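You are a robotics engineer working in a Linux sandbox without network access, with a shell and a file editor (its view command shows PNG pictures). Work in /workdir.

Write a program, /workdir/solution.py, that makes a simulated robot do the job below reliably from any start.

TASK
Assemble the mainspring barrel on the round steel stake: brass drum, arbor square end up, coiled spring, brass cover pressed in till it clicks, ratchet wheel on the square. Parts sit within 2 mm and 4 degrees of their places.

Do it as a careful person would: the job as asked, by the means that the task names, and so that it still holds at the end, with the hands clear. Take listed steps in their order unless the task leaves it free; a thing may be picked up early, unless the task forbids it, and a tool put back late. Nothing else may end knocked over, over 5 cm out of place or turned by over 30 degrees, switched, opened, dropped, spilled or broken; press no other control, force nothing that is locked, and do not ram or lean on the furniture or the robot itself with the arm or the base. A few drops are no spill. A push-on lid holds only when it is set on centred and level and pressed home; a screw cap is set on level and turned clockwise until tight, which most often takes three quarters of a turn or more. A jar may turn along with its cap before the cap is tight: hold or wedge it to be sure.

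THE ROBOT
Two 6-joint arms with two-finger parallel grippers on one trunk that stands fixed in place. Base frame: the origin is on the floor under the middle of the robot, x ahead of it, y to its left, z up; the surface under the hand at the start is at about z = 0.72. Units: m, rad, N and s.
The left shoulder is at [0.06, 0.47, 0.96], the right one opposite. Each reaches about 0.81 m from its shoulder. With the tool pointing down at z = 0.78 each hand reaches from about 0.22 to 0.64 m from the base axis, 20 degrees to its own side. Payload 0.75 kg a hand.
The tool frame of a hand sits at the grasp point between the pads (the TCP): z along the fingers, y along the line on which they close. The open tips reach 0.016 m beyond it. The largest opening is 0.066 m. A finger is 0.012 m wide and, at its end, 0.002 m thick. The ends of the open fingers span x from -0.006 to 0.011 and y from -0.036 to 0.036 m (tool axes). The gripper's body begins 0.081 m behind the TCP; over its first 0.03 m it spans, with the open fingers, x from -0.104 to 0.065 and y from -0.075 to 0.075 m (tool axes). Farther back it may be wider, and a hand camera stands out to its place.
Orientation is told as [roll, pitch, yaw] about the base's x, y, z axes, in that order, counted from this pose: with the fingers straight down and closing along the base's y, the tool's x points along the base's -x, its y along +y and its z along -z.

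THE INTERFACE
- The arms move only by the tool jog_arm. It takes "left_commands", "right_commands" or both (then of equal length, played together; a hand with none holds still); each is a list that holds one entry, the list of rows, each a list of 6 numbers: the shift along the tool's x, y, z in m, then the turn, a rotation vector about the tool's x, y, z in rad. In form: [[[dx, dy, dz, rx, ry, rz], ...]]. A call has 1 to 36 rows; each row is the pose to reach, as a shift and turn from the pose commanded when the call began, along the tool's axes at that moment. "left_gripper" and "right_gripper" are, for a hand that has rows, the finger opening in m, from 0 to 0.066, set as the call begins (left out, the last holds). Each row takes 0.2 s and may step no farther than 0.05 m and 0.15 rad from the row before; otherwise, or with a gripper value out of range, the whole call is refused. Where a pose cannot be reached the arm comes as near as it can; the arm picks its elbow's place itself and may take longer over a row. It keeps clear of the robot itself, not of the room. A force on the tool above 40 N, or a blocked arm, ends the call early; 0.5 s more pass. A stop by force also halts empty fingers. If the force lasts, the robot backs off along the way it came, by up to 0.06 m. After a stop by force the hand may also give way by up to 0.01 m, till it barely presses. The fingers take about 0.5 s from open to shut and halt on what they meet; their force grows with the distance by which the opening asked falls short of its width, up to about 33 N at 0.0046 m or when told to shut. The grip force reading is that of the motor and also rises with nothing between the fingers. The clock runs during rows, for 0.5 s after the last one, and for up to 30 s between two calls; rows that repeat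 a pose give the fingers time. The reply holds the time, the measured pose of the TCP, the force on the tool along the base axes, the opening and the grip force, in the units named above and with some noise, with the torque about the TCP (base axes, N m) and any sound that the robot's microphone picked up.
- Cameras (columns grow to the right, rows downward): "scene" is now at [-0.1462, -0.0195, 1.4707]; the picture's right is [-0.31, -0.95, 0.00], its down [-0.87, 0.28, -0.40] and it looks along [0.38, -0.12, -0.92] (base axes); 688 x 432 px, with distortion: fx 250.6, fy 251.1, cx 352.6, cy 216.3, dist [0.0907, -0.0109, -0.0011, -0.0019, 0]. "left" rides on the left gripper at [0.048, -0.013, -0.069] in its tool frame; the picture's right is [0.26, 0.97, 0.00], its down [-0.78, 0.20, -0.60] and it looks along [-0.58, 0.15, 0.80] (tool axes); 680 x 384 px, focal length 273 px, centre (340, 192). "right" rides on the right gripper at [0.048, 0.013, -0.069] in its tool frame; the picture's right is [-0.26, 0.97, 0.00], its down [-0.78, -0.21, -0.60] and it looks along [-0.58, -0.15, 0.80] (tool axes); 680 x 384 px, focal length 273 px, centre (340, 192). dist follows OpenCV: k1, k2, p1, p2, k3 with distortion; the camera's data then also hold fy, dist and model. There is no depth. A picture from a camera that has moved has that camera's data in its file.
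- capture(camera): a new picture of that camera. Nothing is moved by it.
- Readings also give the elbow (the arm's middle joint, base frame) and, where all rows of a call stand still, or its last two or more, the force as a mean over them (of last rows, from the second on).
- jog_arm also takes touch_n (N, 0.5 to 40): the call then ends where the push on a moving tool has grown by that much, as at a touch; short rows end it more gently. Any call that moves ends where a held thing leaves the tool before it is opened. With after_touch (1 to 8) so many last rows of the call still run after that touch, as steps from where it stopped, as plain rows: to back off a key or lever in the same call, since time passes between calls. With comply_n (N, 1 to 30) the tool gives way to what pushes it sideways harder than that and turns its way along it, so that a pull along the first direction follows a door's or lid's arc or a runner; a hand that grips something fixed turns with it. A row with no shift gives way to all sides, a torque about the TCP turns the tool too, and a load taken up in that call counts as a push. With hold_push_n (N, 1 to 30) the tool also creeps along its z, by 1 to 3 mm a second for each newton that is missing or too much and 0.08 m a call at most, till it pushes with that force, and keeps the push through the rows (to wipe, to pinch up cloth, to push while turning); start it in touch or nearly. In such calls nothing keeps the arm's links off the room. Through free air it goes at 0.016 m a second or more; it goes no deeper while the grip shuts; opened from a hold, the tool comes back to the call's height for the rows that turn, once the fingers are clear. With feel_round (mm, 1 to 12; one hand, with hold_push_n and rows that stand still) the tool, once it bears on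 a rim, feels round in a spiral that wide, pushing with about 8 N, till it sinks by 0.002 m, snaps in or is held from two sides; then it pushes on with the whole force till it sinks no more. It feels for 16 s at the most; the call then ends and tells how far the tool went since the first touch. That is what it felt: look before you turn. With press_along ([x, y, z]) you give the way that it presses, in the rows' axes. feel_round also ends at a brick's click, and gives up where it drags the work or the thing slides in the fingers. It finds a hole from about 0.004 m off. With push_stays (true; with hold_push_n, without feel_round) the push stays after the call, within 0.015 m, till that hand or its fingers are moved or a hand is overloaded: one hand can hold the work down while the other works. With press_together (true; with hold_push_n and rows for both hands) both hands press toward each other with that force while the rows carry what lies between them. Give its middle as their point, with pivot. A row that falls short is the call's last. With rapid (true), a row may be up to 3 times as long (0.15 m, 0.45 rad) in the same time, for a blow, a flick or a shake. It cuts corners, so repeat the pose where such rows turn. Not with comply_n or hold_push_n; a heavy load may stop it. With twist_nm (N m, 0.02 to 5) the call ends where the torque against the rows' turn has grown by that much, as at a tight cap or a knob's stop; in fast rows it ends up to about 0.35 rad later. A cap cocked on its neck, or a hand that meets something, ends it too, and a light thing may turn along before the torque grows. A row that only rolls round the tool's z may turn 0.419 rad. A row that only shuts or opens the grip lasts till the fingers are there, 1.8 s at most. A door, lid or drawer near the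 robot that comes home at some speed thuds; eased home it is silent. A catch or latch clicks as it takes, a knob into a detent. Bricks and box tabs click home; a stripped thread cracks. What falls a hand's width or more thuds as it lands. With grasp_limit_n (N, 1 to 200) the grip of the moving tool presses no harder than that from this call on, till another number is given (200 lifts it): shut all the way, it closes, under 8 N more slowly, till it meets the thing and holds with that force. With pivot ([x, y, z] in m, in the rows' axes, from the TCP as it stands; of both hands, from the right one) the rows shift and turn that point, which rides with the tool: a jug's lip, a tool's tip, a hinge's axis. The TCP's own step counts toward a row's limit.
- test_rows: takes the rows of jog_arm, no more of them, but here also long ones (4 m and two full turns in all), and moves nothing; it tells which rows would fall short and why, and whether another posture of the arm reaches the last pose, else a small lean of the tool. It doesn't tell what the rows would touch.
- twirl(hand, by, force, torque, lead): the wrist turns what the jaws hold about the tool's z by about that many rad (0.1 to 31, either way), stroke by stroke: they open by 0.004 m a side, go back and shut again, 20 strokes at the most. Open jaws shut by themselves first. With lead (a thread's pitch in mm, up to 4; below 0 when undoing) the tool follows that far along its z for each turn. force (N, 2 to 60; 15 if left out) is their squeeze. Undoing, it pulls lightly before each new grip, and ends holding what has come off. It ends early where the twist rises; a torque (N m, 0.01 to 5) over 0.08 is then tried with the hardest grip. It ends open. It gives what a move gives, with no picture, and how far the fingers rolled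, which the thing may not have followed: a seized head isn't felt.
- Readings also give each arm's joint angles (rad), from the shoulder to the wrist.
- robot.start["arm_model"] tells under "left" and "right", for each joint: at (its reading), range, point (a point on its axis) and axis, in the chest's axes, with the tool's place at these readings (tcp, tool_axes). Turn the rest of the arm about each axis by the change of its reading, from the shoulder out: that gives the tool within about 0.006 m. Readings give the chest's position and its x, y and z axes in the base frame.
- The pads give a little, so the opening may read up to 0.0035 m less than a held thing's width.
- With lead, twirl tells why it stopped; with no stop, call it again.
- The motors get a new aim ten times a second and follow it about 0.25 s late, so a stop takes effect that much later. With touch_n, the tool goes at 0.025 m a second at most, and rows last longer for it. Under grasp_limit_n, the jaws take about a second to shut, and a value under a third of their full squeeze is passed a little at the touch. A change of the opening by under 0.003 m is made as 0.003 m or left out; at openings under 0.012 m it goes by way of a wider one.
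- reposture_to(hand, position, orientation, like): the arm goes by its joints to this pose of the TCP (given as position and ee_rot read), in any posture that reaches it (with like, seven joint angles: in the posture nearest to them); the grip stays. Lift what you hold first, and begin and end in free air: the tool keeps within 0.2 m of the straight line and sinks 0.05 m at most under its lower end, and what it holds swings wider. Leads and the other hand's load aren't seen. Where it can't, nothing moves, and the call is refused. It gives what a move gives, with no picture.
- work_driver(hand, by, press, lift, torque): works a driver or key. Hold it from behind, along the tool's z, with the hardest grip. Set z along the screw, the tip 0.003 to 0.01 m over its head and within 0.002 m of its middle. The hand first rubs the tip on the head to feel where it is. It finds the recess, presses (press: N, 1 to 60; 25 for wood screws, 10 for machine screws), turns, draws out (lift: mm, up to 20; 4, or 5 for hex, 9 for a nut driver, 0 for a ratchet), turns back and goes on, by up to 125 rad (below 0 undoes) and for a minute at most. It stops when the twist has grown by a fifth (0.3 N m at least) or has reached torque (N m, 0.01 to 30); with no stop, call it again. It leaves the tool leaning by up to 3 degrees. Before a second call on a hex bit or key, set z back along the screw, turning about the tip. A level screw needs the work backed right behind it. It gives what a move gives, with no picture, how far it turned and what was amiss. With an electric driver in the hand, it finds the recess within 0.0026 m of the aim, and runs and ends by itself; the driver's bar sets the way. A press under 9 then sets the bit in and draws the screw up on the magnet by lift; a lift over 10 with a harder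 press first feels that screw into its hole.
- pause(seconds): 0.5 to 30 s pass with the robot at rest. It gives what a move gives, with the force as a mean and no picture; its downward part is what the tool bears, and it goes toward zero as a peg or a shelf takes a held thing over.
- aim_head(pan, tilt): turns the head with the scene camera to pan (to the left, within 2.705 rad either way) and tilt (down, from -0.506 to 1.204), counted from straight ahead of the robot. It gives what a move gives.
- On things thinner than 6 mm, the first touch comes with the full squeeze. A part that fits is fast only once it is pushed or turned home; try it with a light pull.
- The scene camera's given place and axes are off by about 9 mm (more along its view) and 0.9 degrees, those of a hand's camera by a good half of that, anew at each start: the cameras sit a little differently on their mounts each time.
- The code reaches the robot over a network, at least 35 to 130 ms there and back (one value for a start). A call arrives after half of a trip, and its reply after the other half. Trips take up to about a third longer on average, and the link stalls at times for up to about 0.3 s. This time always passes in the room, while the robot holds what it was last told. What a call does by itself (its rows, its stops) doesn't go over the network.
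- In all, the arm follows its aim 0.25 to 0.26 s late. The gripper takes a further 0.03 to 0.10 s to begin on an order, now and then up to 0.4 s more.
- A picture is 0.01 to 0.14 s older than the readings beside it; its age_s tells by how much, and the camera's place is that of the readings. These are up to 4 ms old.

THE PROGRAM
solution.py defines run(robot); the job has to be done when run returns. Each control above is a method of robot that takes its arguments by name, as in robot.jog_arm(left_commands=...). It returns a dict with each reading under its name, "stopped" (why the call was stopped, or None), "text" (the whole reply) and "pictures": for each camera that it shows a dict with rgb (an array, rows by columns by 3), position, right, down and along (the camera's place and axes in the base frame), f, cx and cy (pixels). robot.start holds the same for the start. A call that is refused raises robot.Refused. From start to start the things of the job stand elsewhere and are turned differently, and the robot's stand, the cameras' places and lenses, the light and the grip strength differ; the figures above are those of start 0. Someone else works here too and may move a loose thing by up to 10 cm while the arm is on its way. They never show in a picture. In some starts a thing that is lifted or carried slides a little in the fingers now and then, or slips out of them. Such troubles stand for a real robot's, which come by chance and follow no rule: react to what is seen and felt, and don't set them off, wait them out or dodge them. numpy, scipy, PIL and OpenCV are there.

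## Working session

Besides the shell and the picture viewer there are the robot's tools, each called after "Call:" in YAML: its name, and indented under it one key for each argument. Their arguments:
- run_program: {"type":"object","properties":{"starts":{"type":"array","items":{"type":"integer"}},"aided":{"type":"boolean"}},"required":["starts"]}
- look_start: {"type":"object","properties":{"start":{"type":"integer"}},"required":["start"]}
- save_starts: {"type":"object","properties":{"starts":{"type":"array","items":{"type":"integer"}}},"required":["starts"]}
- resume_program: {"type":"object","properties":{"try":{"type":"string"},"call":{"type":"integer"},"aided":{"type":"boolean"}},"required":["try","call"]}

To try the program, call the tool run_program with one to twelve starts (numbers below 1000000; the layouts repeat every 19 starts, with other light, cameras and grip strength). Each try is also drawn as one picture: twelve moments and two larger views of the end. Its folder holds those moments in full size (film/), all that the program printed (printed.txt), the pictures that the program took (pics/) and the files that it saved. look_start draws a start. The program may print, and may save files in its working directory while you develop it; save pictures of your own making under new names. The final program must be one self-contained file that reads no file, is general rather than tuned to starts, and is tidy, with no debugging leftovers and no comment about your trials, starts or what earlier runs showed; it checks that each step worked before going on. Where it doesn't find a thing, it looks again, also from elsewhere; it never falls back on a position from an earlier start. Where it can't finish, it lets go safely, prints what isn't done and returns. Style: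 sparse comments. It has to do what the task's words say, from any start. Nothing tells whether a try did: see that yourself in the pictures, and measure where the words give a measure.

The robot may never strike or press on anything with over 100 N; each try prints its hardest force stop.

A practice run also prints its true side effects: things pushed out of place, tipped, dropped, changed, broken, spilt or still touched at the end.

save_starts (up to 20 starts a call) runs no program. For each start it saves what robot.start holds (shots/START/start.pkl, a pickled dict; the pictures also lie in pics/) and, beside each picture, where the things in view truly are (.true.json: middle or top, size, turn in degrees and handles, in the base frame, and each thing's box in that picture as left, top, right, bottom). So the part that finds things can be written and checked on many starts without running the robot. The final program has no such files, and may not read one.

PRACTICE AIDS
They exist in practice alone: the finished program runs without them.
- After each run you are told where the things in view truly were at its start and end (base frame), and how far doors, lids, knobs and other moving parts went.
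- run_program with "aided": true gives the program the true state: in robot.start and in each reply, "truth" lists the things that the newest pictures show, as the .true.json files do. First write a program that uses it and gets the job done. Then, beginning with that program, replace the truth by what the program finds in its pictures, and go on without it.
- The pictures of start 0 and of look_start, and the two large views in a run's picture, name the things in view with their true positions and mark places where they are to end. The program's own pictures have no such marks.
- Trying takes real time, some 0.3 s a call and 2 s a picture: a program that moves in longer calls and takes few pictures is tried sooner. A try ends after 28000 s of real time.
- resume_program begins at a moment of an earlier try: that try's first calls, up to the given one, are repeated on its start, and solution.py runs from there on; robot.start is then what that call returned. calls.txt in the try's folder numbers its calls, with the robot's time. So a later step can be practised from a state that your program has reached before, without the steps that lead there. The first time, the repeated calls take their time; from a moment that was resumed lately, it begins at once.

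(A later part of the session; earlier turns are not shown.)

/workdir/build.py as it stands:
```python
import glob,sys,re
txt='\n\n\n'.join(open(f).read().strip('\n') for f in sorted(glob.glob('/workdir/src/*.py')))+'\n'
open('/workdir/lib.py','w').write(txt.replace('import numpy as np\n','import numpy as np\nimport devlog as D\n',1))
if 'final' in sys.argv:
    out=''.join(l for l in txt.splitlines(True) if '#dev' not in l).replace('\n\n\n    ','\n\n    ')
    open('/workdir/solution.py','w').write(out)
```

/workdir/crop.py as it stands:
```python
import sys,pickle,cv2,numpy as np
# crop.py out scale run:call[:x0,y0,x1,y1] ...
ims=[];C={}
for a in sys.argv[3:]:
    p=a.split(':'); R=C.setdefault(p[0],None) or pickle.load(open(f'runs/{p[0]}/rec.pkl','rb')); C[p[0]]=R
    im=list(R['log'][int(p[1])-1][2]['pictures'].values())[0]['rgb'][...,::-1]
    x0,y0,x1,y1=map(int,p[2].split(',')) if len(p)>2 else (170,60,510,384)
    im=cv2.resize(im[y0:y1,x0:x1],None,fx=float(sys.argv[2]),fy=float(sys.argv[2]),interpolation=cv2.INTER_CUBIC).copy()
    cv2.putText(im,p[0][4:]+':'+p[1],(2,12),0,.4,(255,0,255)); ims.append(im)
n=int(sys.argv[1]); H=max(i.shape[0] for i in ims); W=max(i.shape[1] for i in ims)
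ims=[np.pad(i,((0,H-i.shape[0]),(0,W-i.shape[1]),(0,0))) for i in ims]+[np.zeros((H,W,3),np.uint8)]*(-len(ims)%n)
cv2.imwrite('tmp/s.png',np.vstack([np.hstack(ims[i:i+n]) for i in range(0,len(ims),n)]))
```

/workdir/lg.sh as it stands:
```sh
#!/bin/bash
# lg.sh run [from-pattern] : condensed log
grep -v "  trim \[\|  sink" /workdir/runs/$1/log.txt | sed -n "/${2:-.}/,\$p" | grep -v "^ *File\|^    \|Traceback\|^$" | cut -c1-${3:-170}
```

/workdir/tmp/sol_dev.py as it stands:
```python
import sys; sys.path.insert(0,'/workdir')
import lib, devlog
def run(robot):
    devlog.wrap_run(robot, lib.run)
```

Call:
resume_program:
  try: "069_start290"
  call: 218
  aided: true

```text
start 290: the program ran to its end; ended at 536 s after 111 calls; force stops 0; side effects: none; picture: runs/073_start290/film.png
truly, at the start (base frame, m): toothed barrel drum middle [0.572, 0.211, 0.731], turned -91.0 degrees; barrel arbor middle [0.474, 0.266, 0.758], turned -71.0 degrees; coiled mainspring middle [0.371, 0.166, 0.727], turned 38.0 degrees; ratchet wheel middle [0.505, -0.018, 0.726], turned -178.0 degrees; barrel cover middle [0.412, -0.05, 0.725], turned -31.0 degrees; arbor block middle [0.474, 0.266, 0.731], turned -71.0 degrees; round steel stake middle [0.52, 0.1, 0.735], turned -90.0 degrees; solder reel middle [0.645, 0.205, 0.732], turned 90.0 degrees; steel parts tray middle [0.66, 0.325, 0.729], turned 92.0 degrees; socket switch middle [0.678, 0.084, 0.751], turned to -12.0 degrees (shut -12.0, open 12.0); soldering iron rest middle [0.77, 0.23, 0.736], turned 90.0 degrees
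truly, at the end (base frame, m): toothed barrel drum middle [0.52, 0.101, 0.757], turned -73.0 degrees; barrel arbor middle [0.52, 0.101, 0.766], turned -33.0 degrees; ratchet wheel middle [0.519, 0.101, 0.783], turned 147.0 degrees; barrel cover middle [0.52, 0.101, 0.772], turned -104.0 degrees; tub lid middle [0.638, -0.625, 0.756], turned 90.0 degrees; black screw tub middle [0.638, -0.625, 0.739], turned 90.0 degrees; arbor block middle [0.474, 0.265, 0.731], turned -71.0 degrees; steel parts tray middle [0.66, 0.325, 0.729], turned 92.0 degrees
truly, parts that move: socket switch turns from -12 (shut) to 12 (open) degrees: -12 at the start, -12 to -12 on the way, -12 at the end; lighter button slides from 0 (shut) to 4 (open) mm: -0 at the start, -0 to -0 on the way, -0 at the end; meter dial turns from 0 (shut) to -100 (open) degrees: -0 at the start, -0 to -0 on the way, -0 at the end
Trying again, because staged.
done
```

```bash
cd /workdir; cat > tmp/mid_cfg.py <<'E'
START=286; PART='arbor'; ARBOR=0; FOOT=[(397,131),(456,241),(334,-146),(330,-43),(494,-94),(420,0)]; LEFT=AT=(400,140,720)
E
```

```text
(no output)
```

Call:
resume_program:
  try: "069_start286"
  call: 103
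  aided: true

```text
start 286: the program ran to its end; ended at 624 s after 282 calls; force stops 0; side effects: none; picture: runs/074_start286/film.png
truly, at the start (base frame, m): toothed barrel drum middle [0.397, 0.131, 0.731], turned 168.0 degrees; barrel arbor middle [0.456, 0.241, 0.758], turned -87.0 degrees; coiled mainspring middle [0.334, -0.146, 0.727], turned -38.0 degrees; ratchet wheel middle [0.33, -0.043, 0.726], turned -90.0 degrees; barrel cover middle [0.494, -0.094, 0.725], turned 62.0 degrees; round steel stake middle [0.42, 0.0, 0.735], turned -90.0 degrees; socket switch middle [0.578, -0.016, 0.751], turned to -12.0 degrees (shut -12.0, open 12.0); arbor block middle [0.456, 0.241, 0.731], turned -87.0 degrees; solder reel middle [0.545, 0.105, 0.732], turned 90.0 degrees; steel parts tray middle [0.56, 0.225, 0.729], turned 92.0 degrees; lighter button middle [0.687, -0.162, 0.725], slid to -0.0 (shut 0.0, open 0.004)
truly, at the end (base frame, m): toothed barrel drum middle [0.42, 0.0, 0.757], turned 138.0 degrees; barrel arbor middle [0.42, 0.0, 0.766], turned 10.0 degrees; ratchet wheel middle [0.419, 0.001, 0.783], turned -170.0 degrees; barrel cover middle [0.42, 0.0, 0.772], turned 79.0 degrees; tub lid middle [0.538, -0.725, 0.756], turned 90.0 degrees; black screw tub middle [0.538, -0.725, 0.739], turned 90.0 degrees; arbor block middle [0.457, 0.24, 0.731], turned -87.0 degrees; steel parts tray middle [0.56, 0.225, 0.729], turned 92.0 degrees
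truly, parts that move: socket switch turns from -12 (shut) to 12 (open) degrees: -12 at the start, -12 to -12 on the way, -12 at the end; lighter button slides from 0 (shut) to 4 (open) mm: -0 at the start, -0 to -0 on the way, -0 at the end; meter dial turns from 0 (shut) to -100 (open) degrees: -0 at the start, -0 to -0 on the way, -0 at the end
Trying again, because staged.
Trying again, because the spring was not found within reach.
done
```

```bash
cd /workdir; cp tmp/sol_dev.py solution.py; cp -r src tmp/src_075
```

```text
(no output)
```

Call:
run_program:
  starts: [292,293,294,295,296,297,298,299,300,301,302,303]
  aided: true

```text
start 292: the program ran to its end; ended at 407 s after 303 calls; force stops 0; side effects: none; picture: runs/075_start292/film.png
truly, at the start (base frame, m): toothed barrel drum middle [0.319, 0.261, 0.731], turned -142.0 degrees; barrel arbor middle [0.256, 0.385, 0.758], turned -90.0 degrees; coiled mainspring middle [0.29, -0.115, 0.727], turned -94.0 degrees; ratchet wheel middle [0.265, -0.03, 0.726], turned -122.0 degrees; barrel cover middle [0.279, 0.064, 0.725], turned 12.0 degrees; round steel stake middle [0.37, 0.15, 0.735], turned -90.0 degrees; arbor block middle [0.256, 0.385, 0.731], turned -90.0 degrees; solder reel middle [0.495, 0.255, 0.732], turned 90.0 degrees; steel parts tray middle [0.51, 0.375, 0.729], turned 92.0 degrees; lighter button middle [0.637, -0.012, 0.725], slid to -0.0 (shut 0.0, open 0.004); orange lighter middle [0.673, -0.014, 0.725], turned -174.0 degrees
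truly, at the end (base frame, m): 
truly, parts that move: lighter button slides from 0 (shut) to 4 (open) mm: -0 at the start, -0 to -0 on the way, -0 at the end; socket switch turns from -12 (shut) to 12 (open) degrees: -12 at the start, -12 to -12 on the way, -12 at the end
Trying again, because the left arm stopped short: stopped in row 9 (left hand): the held thing left the tool; the commanded pose is now the measured one.
Trying again, because the ratchet has slid to the very tips of the fingers.
The barrel is assembled.

start 293: the program ran to its end; ended at 443 s after 287 calls; force stops 0; side effects: none; picture: runs/075_start293/film.png
truly, at the start (base frame, m): toothed barrel drum middle [0.405, -0.102, 0.731], turned -18.0 degrees; barrel arbor middle [0.332, 0.2, 0.758], turned -58.0 degrees; coiled mainspring middle [0.426, 0.142, 0.727], turned 158.0 degrees; ratchet wheel middle [0.403, -0.264, 0.726], turned -107.0 degrees; barrel cover middle [0.301, 0.016, 0.725], turned 7.0 degrees; arbor block middle [0.332, 0.2, 0.731], turned -58.0 degrees; round steel stake middle [0.42, 0.0, 0.735], turned -90.0 degrees; solder reel middle [0.545, 0.105, 0.732], turned 90.0 degrees; steel parts tray middle [0.56, 0.225, 0.729], turned 92.0 degrees; socket switch middle [0.578, -0.016, 0.751], turned to -12.0 degrees (shut -12.0, open 12.0); soldering iron rest middle [0.67, 0.13, 0.736], turned 90.0 degrees; lighter button middle [0.687, -0.162, 0.725], slid to -0.0 (shut 0.0, open 0.004); orange lighter middle [0.723, -0.164, 0.725], turned -174.0 degrees; movement cover middle [0.706, -0.357, 0.722], turned 19.0 degrees
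truly, at the end (base frame, m): toothed barrel drum middle [0.419, 0.0, 0.757], turned 33.0 degrees; barrel arbor middle [0.419, 0.001, 0.766], turned -86.0 degrees; ratchet wheel middle [0.419, 0.001, 0.783], turned 4.0 degrees; barrel cover middle [0.419, 0.0, 0.772], turned -22.0 degrees; tub lid middle [0.538, -0.725, 0.756], turned 90.0 degrees; black screw tub middle [0.538, -0.725, 0.739], turned 90.0 degrees; arbor block middle [0.333, 0.198, 0.731], turned -58.0 degrees; steel parts tray middle [0.56, 0.225, 0.729], turned 92.0 degrees
truly, parts that move: socket switch turns from -12 (shut) to 12 (open) degrees: -12 at the start, -12 to -12 on the way, -12 at the end; lighter button slides from 0 (shut) to 4 (open) mm: -0 at the start, -0 to -0 on the way, -0 at the end; red power button slides from 0 (shut) to 3 (open) mm: -0 at the start, -0 to -0 on the way, -0 at the end
The barrel is assembled.

start 294: the program ran to its end; ended at 386 s after 269 calls; force stops 0; side effects: none; picture: runs/075_start294/film.png
truly, at the start (base frame, m): toothed barrel drum middle [0.388, 0.16, 0.731], turned 172.0 degrees; barrel arbor middle [0.408, 0.286, 0.758], turned -106.0 degrees; coiled mainspring middle [0.307, 0.25, 0.727], turned -140.0 degrees; ratchet wheel middle [0.463, 0.139, 0.726], turned -51.0 degrees; barrel cover middle [0.399, -0.122, 0.725], turned -32.0 degrees; round steel stake middle [0.42, 0.05, 0.735], turned -90.0 degrees; arbor block middle [0.408, 0.286, 0.731], turned -106.0 degrees; socket switch middle [0.578, 0.034, 0.751], turned to -12.0 degrees (shut -12.0, open 12.0); solder reel middle [0.545, 0.155, 0.732], turned 90.0 degrees; steel parts tray middle [0.56, 0.275, 0.729], turned 92.0 degrees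; lighter button middle [0.687, -0.112, 0.725], slid to -0.0 (shut 0.0, open 0.004); soldering iron rest middle [0.67, 0.18, 0.736], turned 90.0 degrees
truly, at the end (base frame, m): toothed barrel drum middle [0.42, 0.049, 0.757], turned 134.0 degrees; barrel arbor middle [0.42, 0.049, 0.766], turned -152.0 degrees; ratchet wheel middle [0.42, 0.049, 0.783], turned -61.0 degrees; barrel cover middle [0.42, 0.049, 0.772], turned -11.0 degrees; tub lid middle [0.538, -0.675, 0.756], turned 90.0 degrees; black screw tub middle [0.538, -0.675, 0.739], turned 90.0 degrees; arbor block middle [0.41, 0.285, 0.731], turned -106.0 degrees; steel parts tray middle [0.56, 0.275, 0.729], turned 92.0 degrees
truly, parts that move: socket switch turns from -12 (shut) to 12 (open) degrees: -12 at the start, -12 to -12 on the way, -12 at the end; lighter button slides from 0 (shut) to 4 (open) mm: -0 at the start, -0 to -0 on the way, -0 at the end
The barrel is assembled.

start 295: the program ran to its end; ended at 603 s after 357 calls; force stops 0; side effects: none; picture: runs/075_start295/film.png
truly, at the start (base frame, m): toothed barrel drum middle [0.499, 0.108, 0.731], turned 75.0 degrees; barrel arbor middle [0.412, 0.192, 0.758], turned -80.0 degrees; coiled mainspring middle [0.48, -0.199, 0.727], turned 126.0 degrees; ratchet wheel middle [0.452, -0.096, 0.726], turned -6.0 degrees; barrel cover middle [0.573, -0.094, 0.725], turned 116.0 degrees; arbor block middle [0.412, 0.192, 0.731], turned -80.0 degrees; round steel stake middle [0.52, 0.0, 0.735], turned -90.0 degrees; solder reel middle [0.645, 0.105, 0.732], turned 90.0 degrees; socket switch middle [0.678, -0.015, 0.751], turned to -12.0 degrees (shut -12.0, open 12.0)
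truly, at the end (base frame, m): toothed barrel drum middle [0.519, 0.001, 0.757], turned 35.0 degrees; barrel arbor middle [0.519, 0.001, 0.766], turned -157.0 degrees; ratchet wheel middle [0.519, 0.001, 0.783], turned -157.0 degrees; barrel cover middle [0.519, 0.001, 0.772], turned 103.0 degrees; tub lid middle [0.638, -0.725, 0.756], turned 90.0 degrees; black screw tub middle [0.638, -0.725, 0.739], turned 90.0 degrees; arbor block middle [0.414, 0.19, 0.731], turned -80.0 degrees
truly, parts that move: socket switch turns from -12 (shut) to 12 (open) degrees: -12 at the start, -12 to -12 on the way, -12 at the end; red power button slides from 0 (shut) to 3 (open) mm: -0 at the start, -0 to -0 on the way, -0 at the end; meter dial turns from 0 (shut) to -100 (open) degrees: -0 at the start, -0 to -0 on the way, -0 at the end
The barrel is assembled.

start 296: the program ran to its end; ended at 526 s after 343 calls; force stops 0; side effects: none; picture: runs/075_start296/film.png
truly, at the start (base frame, m): toothed barrel drum middle [0.412, -0.155, 0.731], turned -86.0 degrees; barrel arbor middle [0.439, 0.205, 0.758], turned -63.0 degrees; coiled mainspring middle [0.533, -0.224, 0.727], turned -110.0 degrees; ratchet wheel middle [0.427, 0.081, 0.726], turned -169.0 degrees; barrel cover middle [0.333, 0.057, 0.725], turned 35.0 degrees; round steel stake middle [0.47, 0.0, 0.735], turned -90.0 degrees; arbor block middle [0.439, 0.205, 0.731], turned -63.0 degrees; socket switch middle [0.628, -0.016, 0.751], turned to -12.0 degrees (shut -12.0, open 12.0); solder reel middle [0.595, 0.105, 0.732], turned 90.0 degrees; lighter button middle [0.737, -0.162, 0.725], slid to -0.0 (shut 0.0, open 0.004); steel parts tray middle [0.61, 0.225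, 0.729], turned 92.0 degrees
truly, at the end (base frame, m): toothed barrel drum middle [0.471, 0.001, 0.757], turned -104.0 degrees; barrel arbor middle [0.47, 0.0, 0.766], turned -102.0 degrees; ratchet wheel middle [0.47, 0.001, 0.783], turned 168.0 degrees; barrel cover middle [0.471, 0.001, 0.772], turned -18.0 degrees; tub lid middle [0.588, -0.725, 0.756], turned 90.0 degrees; black screw tub middle [0.588, -0.725, 0.739], turned 90.0 degrees; arbor block middle [0.439, 0.204, 0.731], turned -63.0 degrees
truly, parts that move: socket switch turns from -12 (shut) to 12 (open) degrees: -12 at the start, -12 to -12 on the way, -12 at the end; lighter button slides from 0 (shut) to 4 (open) mm: -0 at the start, -0 to -0 on the way, -0 at the end; meter dial turns from 0 (shut) to -100 (open) degrees: -0 at the start, -0 to -0 on the way, -0 at the end
Trying again, because the spring has slid to the very tips of the fingers.
The barrel is assembled.

start 297: the program ran to its end; ended at 504 s after 309 calls; force stops 0; side effects: none; picture: runs/075_start297/film.png
truly, at the start (base frame, m): toothed barrel drum middle [0.354, 0.185, 0.731], turned 99.0 degrees; barrel arbor middle [0.459, 0.233, 0.758], turned -112.0 degrees; coiled mainspring middle [0.34, -0.21, 0.727], turned -140.0 degrees; ratchet wheel middle [0.377, -0.052, 0.726], turned -147.0 degrees; barrel cover middle [0.523, -0.121, 0.725], turned -101.0 degrees; arbor block middle [0.459, 0.233, 0.731], turned -112.0 degrees; round steel stake middle [0.47, 0.05, 0.735], turned -90.0 degrees; solder reel middle [0.595, 0.155, 0.732], turned 90.0 degrees; socket switch middle [0.628, 0.034, 0.751], turned to -12.0 degrees (shut -12.0, open 12.0)
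truly, at the end (base frame, m): toothed barrel drum middle [0.471, 0.049, 0.757], turned 48.0 degrees; barrel arbor middle [0.47, 0.049, 0.766], turned -163.0 degrees; ratchet wheel middle [0.471, 0.05, 0.783], turned -163.0 degrees; barrel cover middle [0.471, 0.049, 0.772], turned -124.0 degrees; tub lid middle [0.588, -0.675, 0.756], turned 90.0 degrees; black screw tub middle [0.588, -0.675, 0.739], turned 90.0 degrees; arbor block middle [0.459, 0.233, 0.731], turned -113.0 degrees; steel parts tray middle [0.61, 0.275, 0.729], turned 92.0 degrees
truly, parts that move: socket switch turns from -12 (shut) to 12 (open) degrees: -12 at the start, -12 to -12 on the way, -12 at the end; meter dial turns from 0 (shut) to -100 (open) degrees: -0 at the start, -0 to -0 on the way, -0 at the end
The barrel is assembled.

start 298: the program ran to its end; ended at 533 s after 348 calls; force stops 0; side effects: none; picture: runs/075_start298/film.png
truly, at the start (base frame, m): toothed barrel drum middle [0.315, 0.049, 0.731], turned -21.0 degrees; barrel arbor middle [0.351, 0.236, 0.758], turned -69.0 degrees; coiled mainspring middle [0.427, 0.146, 0.727], turned 159.0 degrees; ratchet wheel middle [0.362, -0.138, 0.726], turned -29.0 degrees; barrel cover middle [0.467, -0.107, 0.725], turned -50.0 degrees; arbor block middle [0.351, 0.236, 0.731], turned -69.0 degrees; round steel stake middle [0.42, 0.05, 0.735], turned -90.0 degrees; solder reel middle [0.545, 0.155, 0.732], turned 90.0 degrees; steel parts tray middle [0.56, 0.275, 0.729], turned 92.0 degrees; socket switch middle [0.578, 0.034, 0.751], turned to -12.0 degrees (shut -12.0, open 12.0)
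truly, at the end (base frame, m): toothed barrel drum middle [0.42, 0.05, 0.757], turned -44.0 degrees; barrel arbor middle [0.42, 0.05, 0.766], turned -134.0 degrees; ratchet wheel middle [0.42, 0.05, 0.783], turned 46.0 degrees; barrel cover middle [0.42, 0.05, 0.772], turned -64.0 degrees; tub lid middle [0.538, -0.675, 0.756], turned 90.0 degrees; black screw tub middle [0.538, -0.675, 0.739], turned 90.0 degrees; arbor block middle [0.351, 0.235, 0.731], turned -69.0 degrees; steel parts tray middle [0.56, 0.275, 0.729], turned 92.0 degrees
truly, parts that move: socket switch turns from -12 (shut) to 12 (open) degrees: -12 at the start, -12 to -12 on the way, -12 at the end; meter dial turns from 0 (shut) to -100 (open) degrees: -0 at the start, -0 to -0 on the way, -0 at the end
Trying again, because the arbor has slid to the very tips of the fingers.
The barrel is assembled.

start 299: the program ran to its end; ended at 442 s after 282 calls; force stops 0; side effects: none; picture: runs/075_start299/film.png
truly, at the start (base frame, m): toothed barrel drum middle [0.422, 0.16, 0.731], turned -137.0 degrees; barrel arbor middle [0.46, 0.276, 0.758], turned -86.0 degrees; coiled mainspring middle [0.525, 0.171, 0.727], turned 34.0 degrees; ratchet wheel middle [0.48, -0.036, 0.726], turned 87.0 degrees; barrel cover middle [0.421, -0.181, 0.725], turned -55.0 degrees; arbor block middle [0.46, 0.276, 0.731], turned -86.0 degrees; round steel stake middle [0.52, 0.05, 0.735], turned -90.0 degrees; solder reel middle [0.645, 0.155, 0.732], turned 90.0 degrees; steel parts tray middle [0.66, 0.275, 0.729], turned 92.0 degrees; socket switch middle [0.678, 0.035, 0.751], turned to -12.0 degrees (shut -12.0, open 12.0); soldering iron rest middle [0.77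, 0.18, 0.736], turned 90.0 degrees
truly, at the end (base frame, m): toothed barrel drum middle [0.52, 0.05, 0.757], turned -167.0 degrees; barrel arbor middle [0.52, 0.05, 0.766], turned -132.0 degrees; ratchet wheel middle [0.52, 0.051, 0.783], turned 49.0 degrees; barrel cover middle [0.52, 0.05, 0.772], turned 160.0 degrees; arbor block middle [0.461, 0.275, 0.731], turned -86.0 degrees; tub lid middle [0.638, -0.675, 0.756], turned 90.0 degrees; black screw tub middle [0.638, -0.675, 0.739], turned 90.0 degrees
truly, parts that move: socket switch turns from -12 (shut) to 12 (open) degrees: -12 at the start, -12 to -12 on the way, -12 at the end
Trying again, because the cover was not found within reach.
The barrel is assembled.

start 300: the program ran to its end; ended at 316 s after 231 calls; force stops 0; side effects: none; picture: runs/075_start300/film.png
truly, at the start (base frame, m): toothed barrel drum middle [0.366, 0.196, 0.731], turned -54.0 degrees; barrel arbor middle [0.415, 0.303, 0.758], turned -100.0 degrees; coiled mainspring middle [0.403, -0.098, 0.727], turned 24.0 degrees; ratchet wheel middle [0.39, 0.111, 0.726], turned -80.0 degrees; barrel cover middle [0.497, 0.189, 0.725], turned 116.0 degrees; round steel stake middle [0.47, 0.05, 0.735], turned -90.0 degrees; arbor block middle [0.415, 0.303, 0.731], turned -100.0 degrees; socket switch middle [0.628, 0.035, 0.751], turned to -12.0 degrees (shut -12.0, open 12.0); steel parts tray middle [0.61, 0.275, 0.729], turned 92.0 degrees; solder reel middle [0.595, 0.155, 0.732], turned 90.0 degrees
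truly, at the end (base frame, m): toothed barrel drum middle [0.471, 0.049, 0.757], turned -82.0 degrees; barrel arbor middle [0.47, 0.049, 0.766], turned -155.0 degrees; ratchet wheel middle [0.47, 0.049, 0.783], turned -155.0 degrees; barrel cover middle [0.471, 0.049, 0.772], turned 109.0 degrees; tub lid middle [0.588, -0.675, 0.756], turned 90.0 degrees; arbor block middle [0.415, 0.303, 0.731], turned -100.0 degrees; black screw tub middle [0.588, -0.675, 0.739], turned 90.0 degrees; steel parts tray middle [0.61, 0.275, 0.729], turned 92.0 degrees
truly, parts that move: socket switch turns from -12 (shut) to 12 (open) degrees: -12 at the start, -12 to -12 on the way, -12 at the end; lighter button slides from 0 (shut) to 4 (open) mm: -0 at the start, -0 to -0 on the way, -0 at the end
The barrel is assembled.

start 301: the program ran to its end; ended at 308 s after 227 calls; force stops 0; side effects: none; picture: runs/075_start301/film.png
truly, at the start (base frame, m): toothed barrel drum middle [0.447, 0.207, 0.731], turned -78.0 degrees; barrel arbor middle [0.345, 0.265, 0.758], turned -108.0 degrees; coiled mainspring middle [0.283, 0.043, 0.727], turned 12.0 degrees; ratchet wheel middle [0.384, -0.061, 0.726], turned -52.0 degrees; barrel cover middle [0.329, 0.142, 0.725], turned 80.0 degrees; round steel stake middle [0.42, 0.1, 0.735], turned -90.0 degrees; arbor block middle [0.345, 0.265, 0.731], turned -108.0 degrees; steel parts tray middle [0.56, 0.325, 0.729], turned 92.0 degrees; socket switch middle [0.578, 0.084, 0.751], turned to -12.0 degrees (shut -12.0, open 12.0); solder reel middle [0.545, 0.205, 0.732], turned 90.0 degrees; soldering iron rest middle [0.67, 0.23, 0.736], turned 90.0 degrees
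truly, at the end (base frame, m): toothed barrel drum middle [0.42, 0.1, 0.757], turned -101.0 degrees; barrel arbor middle [0.42, 0.1, 0.766], turned -120.0 degrees; ratchet wheel middle [0.419, 0.1, 0.783], turned -30.0 degrees; barrel cover middle [0.42, 0.1, 0.772], turned 87.0 degrees; tub lid middle [0.538, -0.625, 0.756], turned 90.0 degrees; black screw tub middle [0.538, -0.625, 0.739], turned 90.0 degrees; steel parts tray middle [0.56, 0.325, 0.729], turned 92.0 degrees; arbor block middle [0.346, 0.264, 0.731], turned -108.0 degrees; solder reel middle [0.545, 0.205, 0.732], turned 90.0 degrees; stacked circuit board middle [0.721, -0.68, 0.746], turned 90.0 degrees
truly, parts that move: socket switch turns from -12 (shut) to 12 (open) degrees: -12 at the start, -12 to -12 on the way, -12 at the end; lighter button slides from 0 (shut) to 4 (open) mm: -0 at the start, -0 to -0 on the way, -0 at the end
The barrel is assembled.

start 302: the program ran to its end; ended at 483 s after 319 calls; force stops 0; side effects: none; picture: runs/075_start302/film.png
truly, at the start (base frame, m): toothed barrel drum middle [0.423, 0.205, 0.731], turned 18.0 degrees; barrel arbor middle [0.408, 0.296, 0.758], turned -89.0 degrees; coiled mainspring middle [0.412, -0.024, 0.727], turned 17.0 degrees; ratchet wheel middle [0.543, -0.096, 0.726], turned 55.0 degrees; barrel cover middle [0.303, 0.15, 0.725], turned 29.0 degrees; arbor block middle [0.408, 0.296, 0.731], turned -89.0 degrees; round steel stake middle [0.47, 0.1, 0.735], turned -90.0 degrees; solder reel middle [0.595, 0.205, 0.732], turned 90.0 degrees; steel parts tray middle [0.61, 0.325, 0.729], turned 92.0 degrees; socket switch middle [0.628, 0.085, 0.751], turned to -12.0 degrees (shut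 -12.0, open 12.0)
truly, at the end (base frame, m): toothed barrel drum middle [0.47, 0.1, 0.757], turned -3.0 degrees; barrel arbor middle [0.47, 0.1, 0.766], turned -150.0 degrees; ratchet wheel middle [0.47, 0.1, 0.783], turned 30.0 degrees; barrel cover middle [0.47, 0.1, 0.772], turned -9.0 degrees; tub lid middle [0.588, -0.625, 0.756], turned 90.0 degrees; black screw tub middle [0.588, -0.625, 0.739], turned 90.0 degrees; arbor block middle [0.408, 0.296, 0.731], turned -89.0 degrees; steel parts tray middle [0.61, 0.325, 0.729], turned 92.0 degrees
truly, parts that move: socket switch turns from -12 (shut) to 12 (open) degrees: -12 at the start, -12 to -12 on the way, -12 at the end; lighter button slides from 0 (shut) to 4 (open) mm: -0 at the start, -0 to -0 on the way, -0 at the end; meter dial turns from 0 (shut) to -100 (open) degrees: -0 at the start, -0 to -0 on the way, -0 at the end
Trying again, because the spring was not found within reach.
The barrel is assembled.

start 303: the program ran to its end; ended at 559 s after 384 calls; force stops 0; side effects: none; picture: runs/075_start303/film.png
truly, at the start (base frame, m): toothed barrel drum middle [0.407, 0.121, 0.731], turned 157.0 degrees; barrel arbor middle [0.4, 0.258, 0.758], turned -110.0 degrees; coiled mainspring middle [0.531, -0.096, 0.727], turned 10.0 degrees; ratchet wheel middle [0.536, 0.194, 0.726], turned 108.0 degrees; barrel cover middle [0.428, -0.092, 0.725], turned -124.0 degrees; arbor block middle [0.4, 0.258, 0.731], turned -110.0 degrees; round steel stake middle [0.52, 0.1, 0.735], turned -90.0 degrees; solder reel middle [0.645, 0.205, 0.732], turned 90.0 degrees; socket switch middle [0.678, 0.085, 0.751], turned to -12.0 degrees (shut -12.0, open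 12.0); steel parts tray middle [0.66, 0.325, 0.729], turned 92.0 degrees
truly, at the end (base frame, m): toothed barrel drum middle [0.52, 0.101, 0.757], turned 134.0 degrees; barrel arbor middle [0.52, 0.101, 0.766], turned -153.0 degrees; ratchet wheel middle [0.52, 0.102, 0.783], turned 117.0 degrees; barrel cover middle [0.52, 0.101, 0.772], turned -111.0 degrees; tub lid middle [0.638, -0.625, 0.756], turned 90.0 degrees; black screw tub middle [0.638, -0.625, 0.739], turned 90.0 degrees; arbor block middle [0.402, 0.256, 0.731], turned -110.0 degrees; steel parts tray middle [0.66, 0.325, 0.729], turned 92.0 degrees
truly, parts that move: socket switch turns from -12 (shut) to 12 (open) degrees: -12 at the start, -12 to -12 on the way, -12 at the end
Trying again, because the cover has slid to the very tips of the fingers.
Trying again, because the right arm stopped short: stopped in row 5 (right hand): the held thing left the tool; the commanded pose is now the measured one.
Trying again, because the ratchet has slid to the very tips of the fingers.
The barrel is assembled.
```

```bash
cd /workdir; ./lg.sh 075_start292 "===== ratchet" 170 | tail -8; python3 build.py final; python3 -c "import solution"; python3 tmp/unused.py; grep -nE '\bD\.|#dev|truth' solution.py; awk 'length>120' solution.py; wc -l solution.py; cp solution.py tmp/final_e.py
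```

```text
299 opened -0.00
302 refind stake 1.65 False d [-1.2 -0.3 0.1] sag [3.4 -3.9 -1.3] at [375.0 145.6 727.7]
302   seat drum 2.51 [0.5 -0.4 26.6] tilt [0.0 -0.0] spin 7.72 (array([371., 150., 757.]), 0, -136.0)
302   seat arbor 1.88 [0.6 -0.3 17.7] tilt [-0.5 0.5] spin -7.81 (array([371., 150., 766.]), 0, -96.0)
302   seat cover 3.34 [0.2 -0.2 45.8] tilt [0.0 -0.0] spin -22.76 (array([371., 150., 772.]), 0, -22.0)
302   seat ratchet 1.79 [0.1 0.0 57.8] tilt [0.0 -0.0] spin 86.39 (array([403., 153., 806.]), 2, -96.0)
302   seat spring 0.84 [0.0 0.0 29.7] tilt [0.0 0.0] spin -0.10 (array([371., 150., 757.]), 0, 142.0)
303 real 464.05
triple blank []
1699 solution.py
```

```bash
cd /workdir; python3 crop.py 1 2.5 075_start292:302:260,40,450,230
```

```text
(no output)
```

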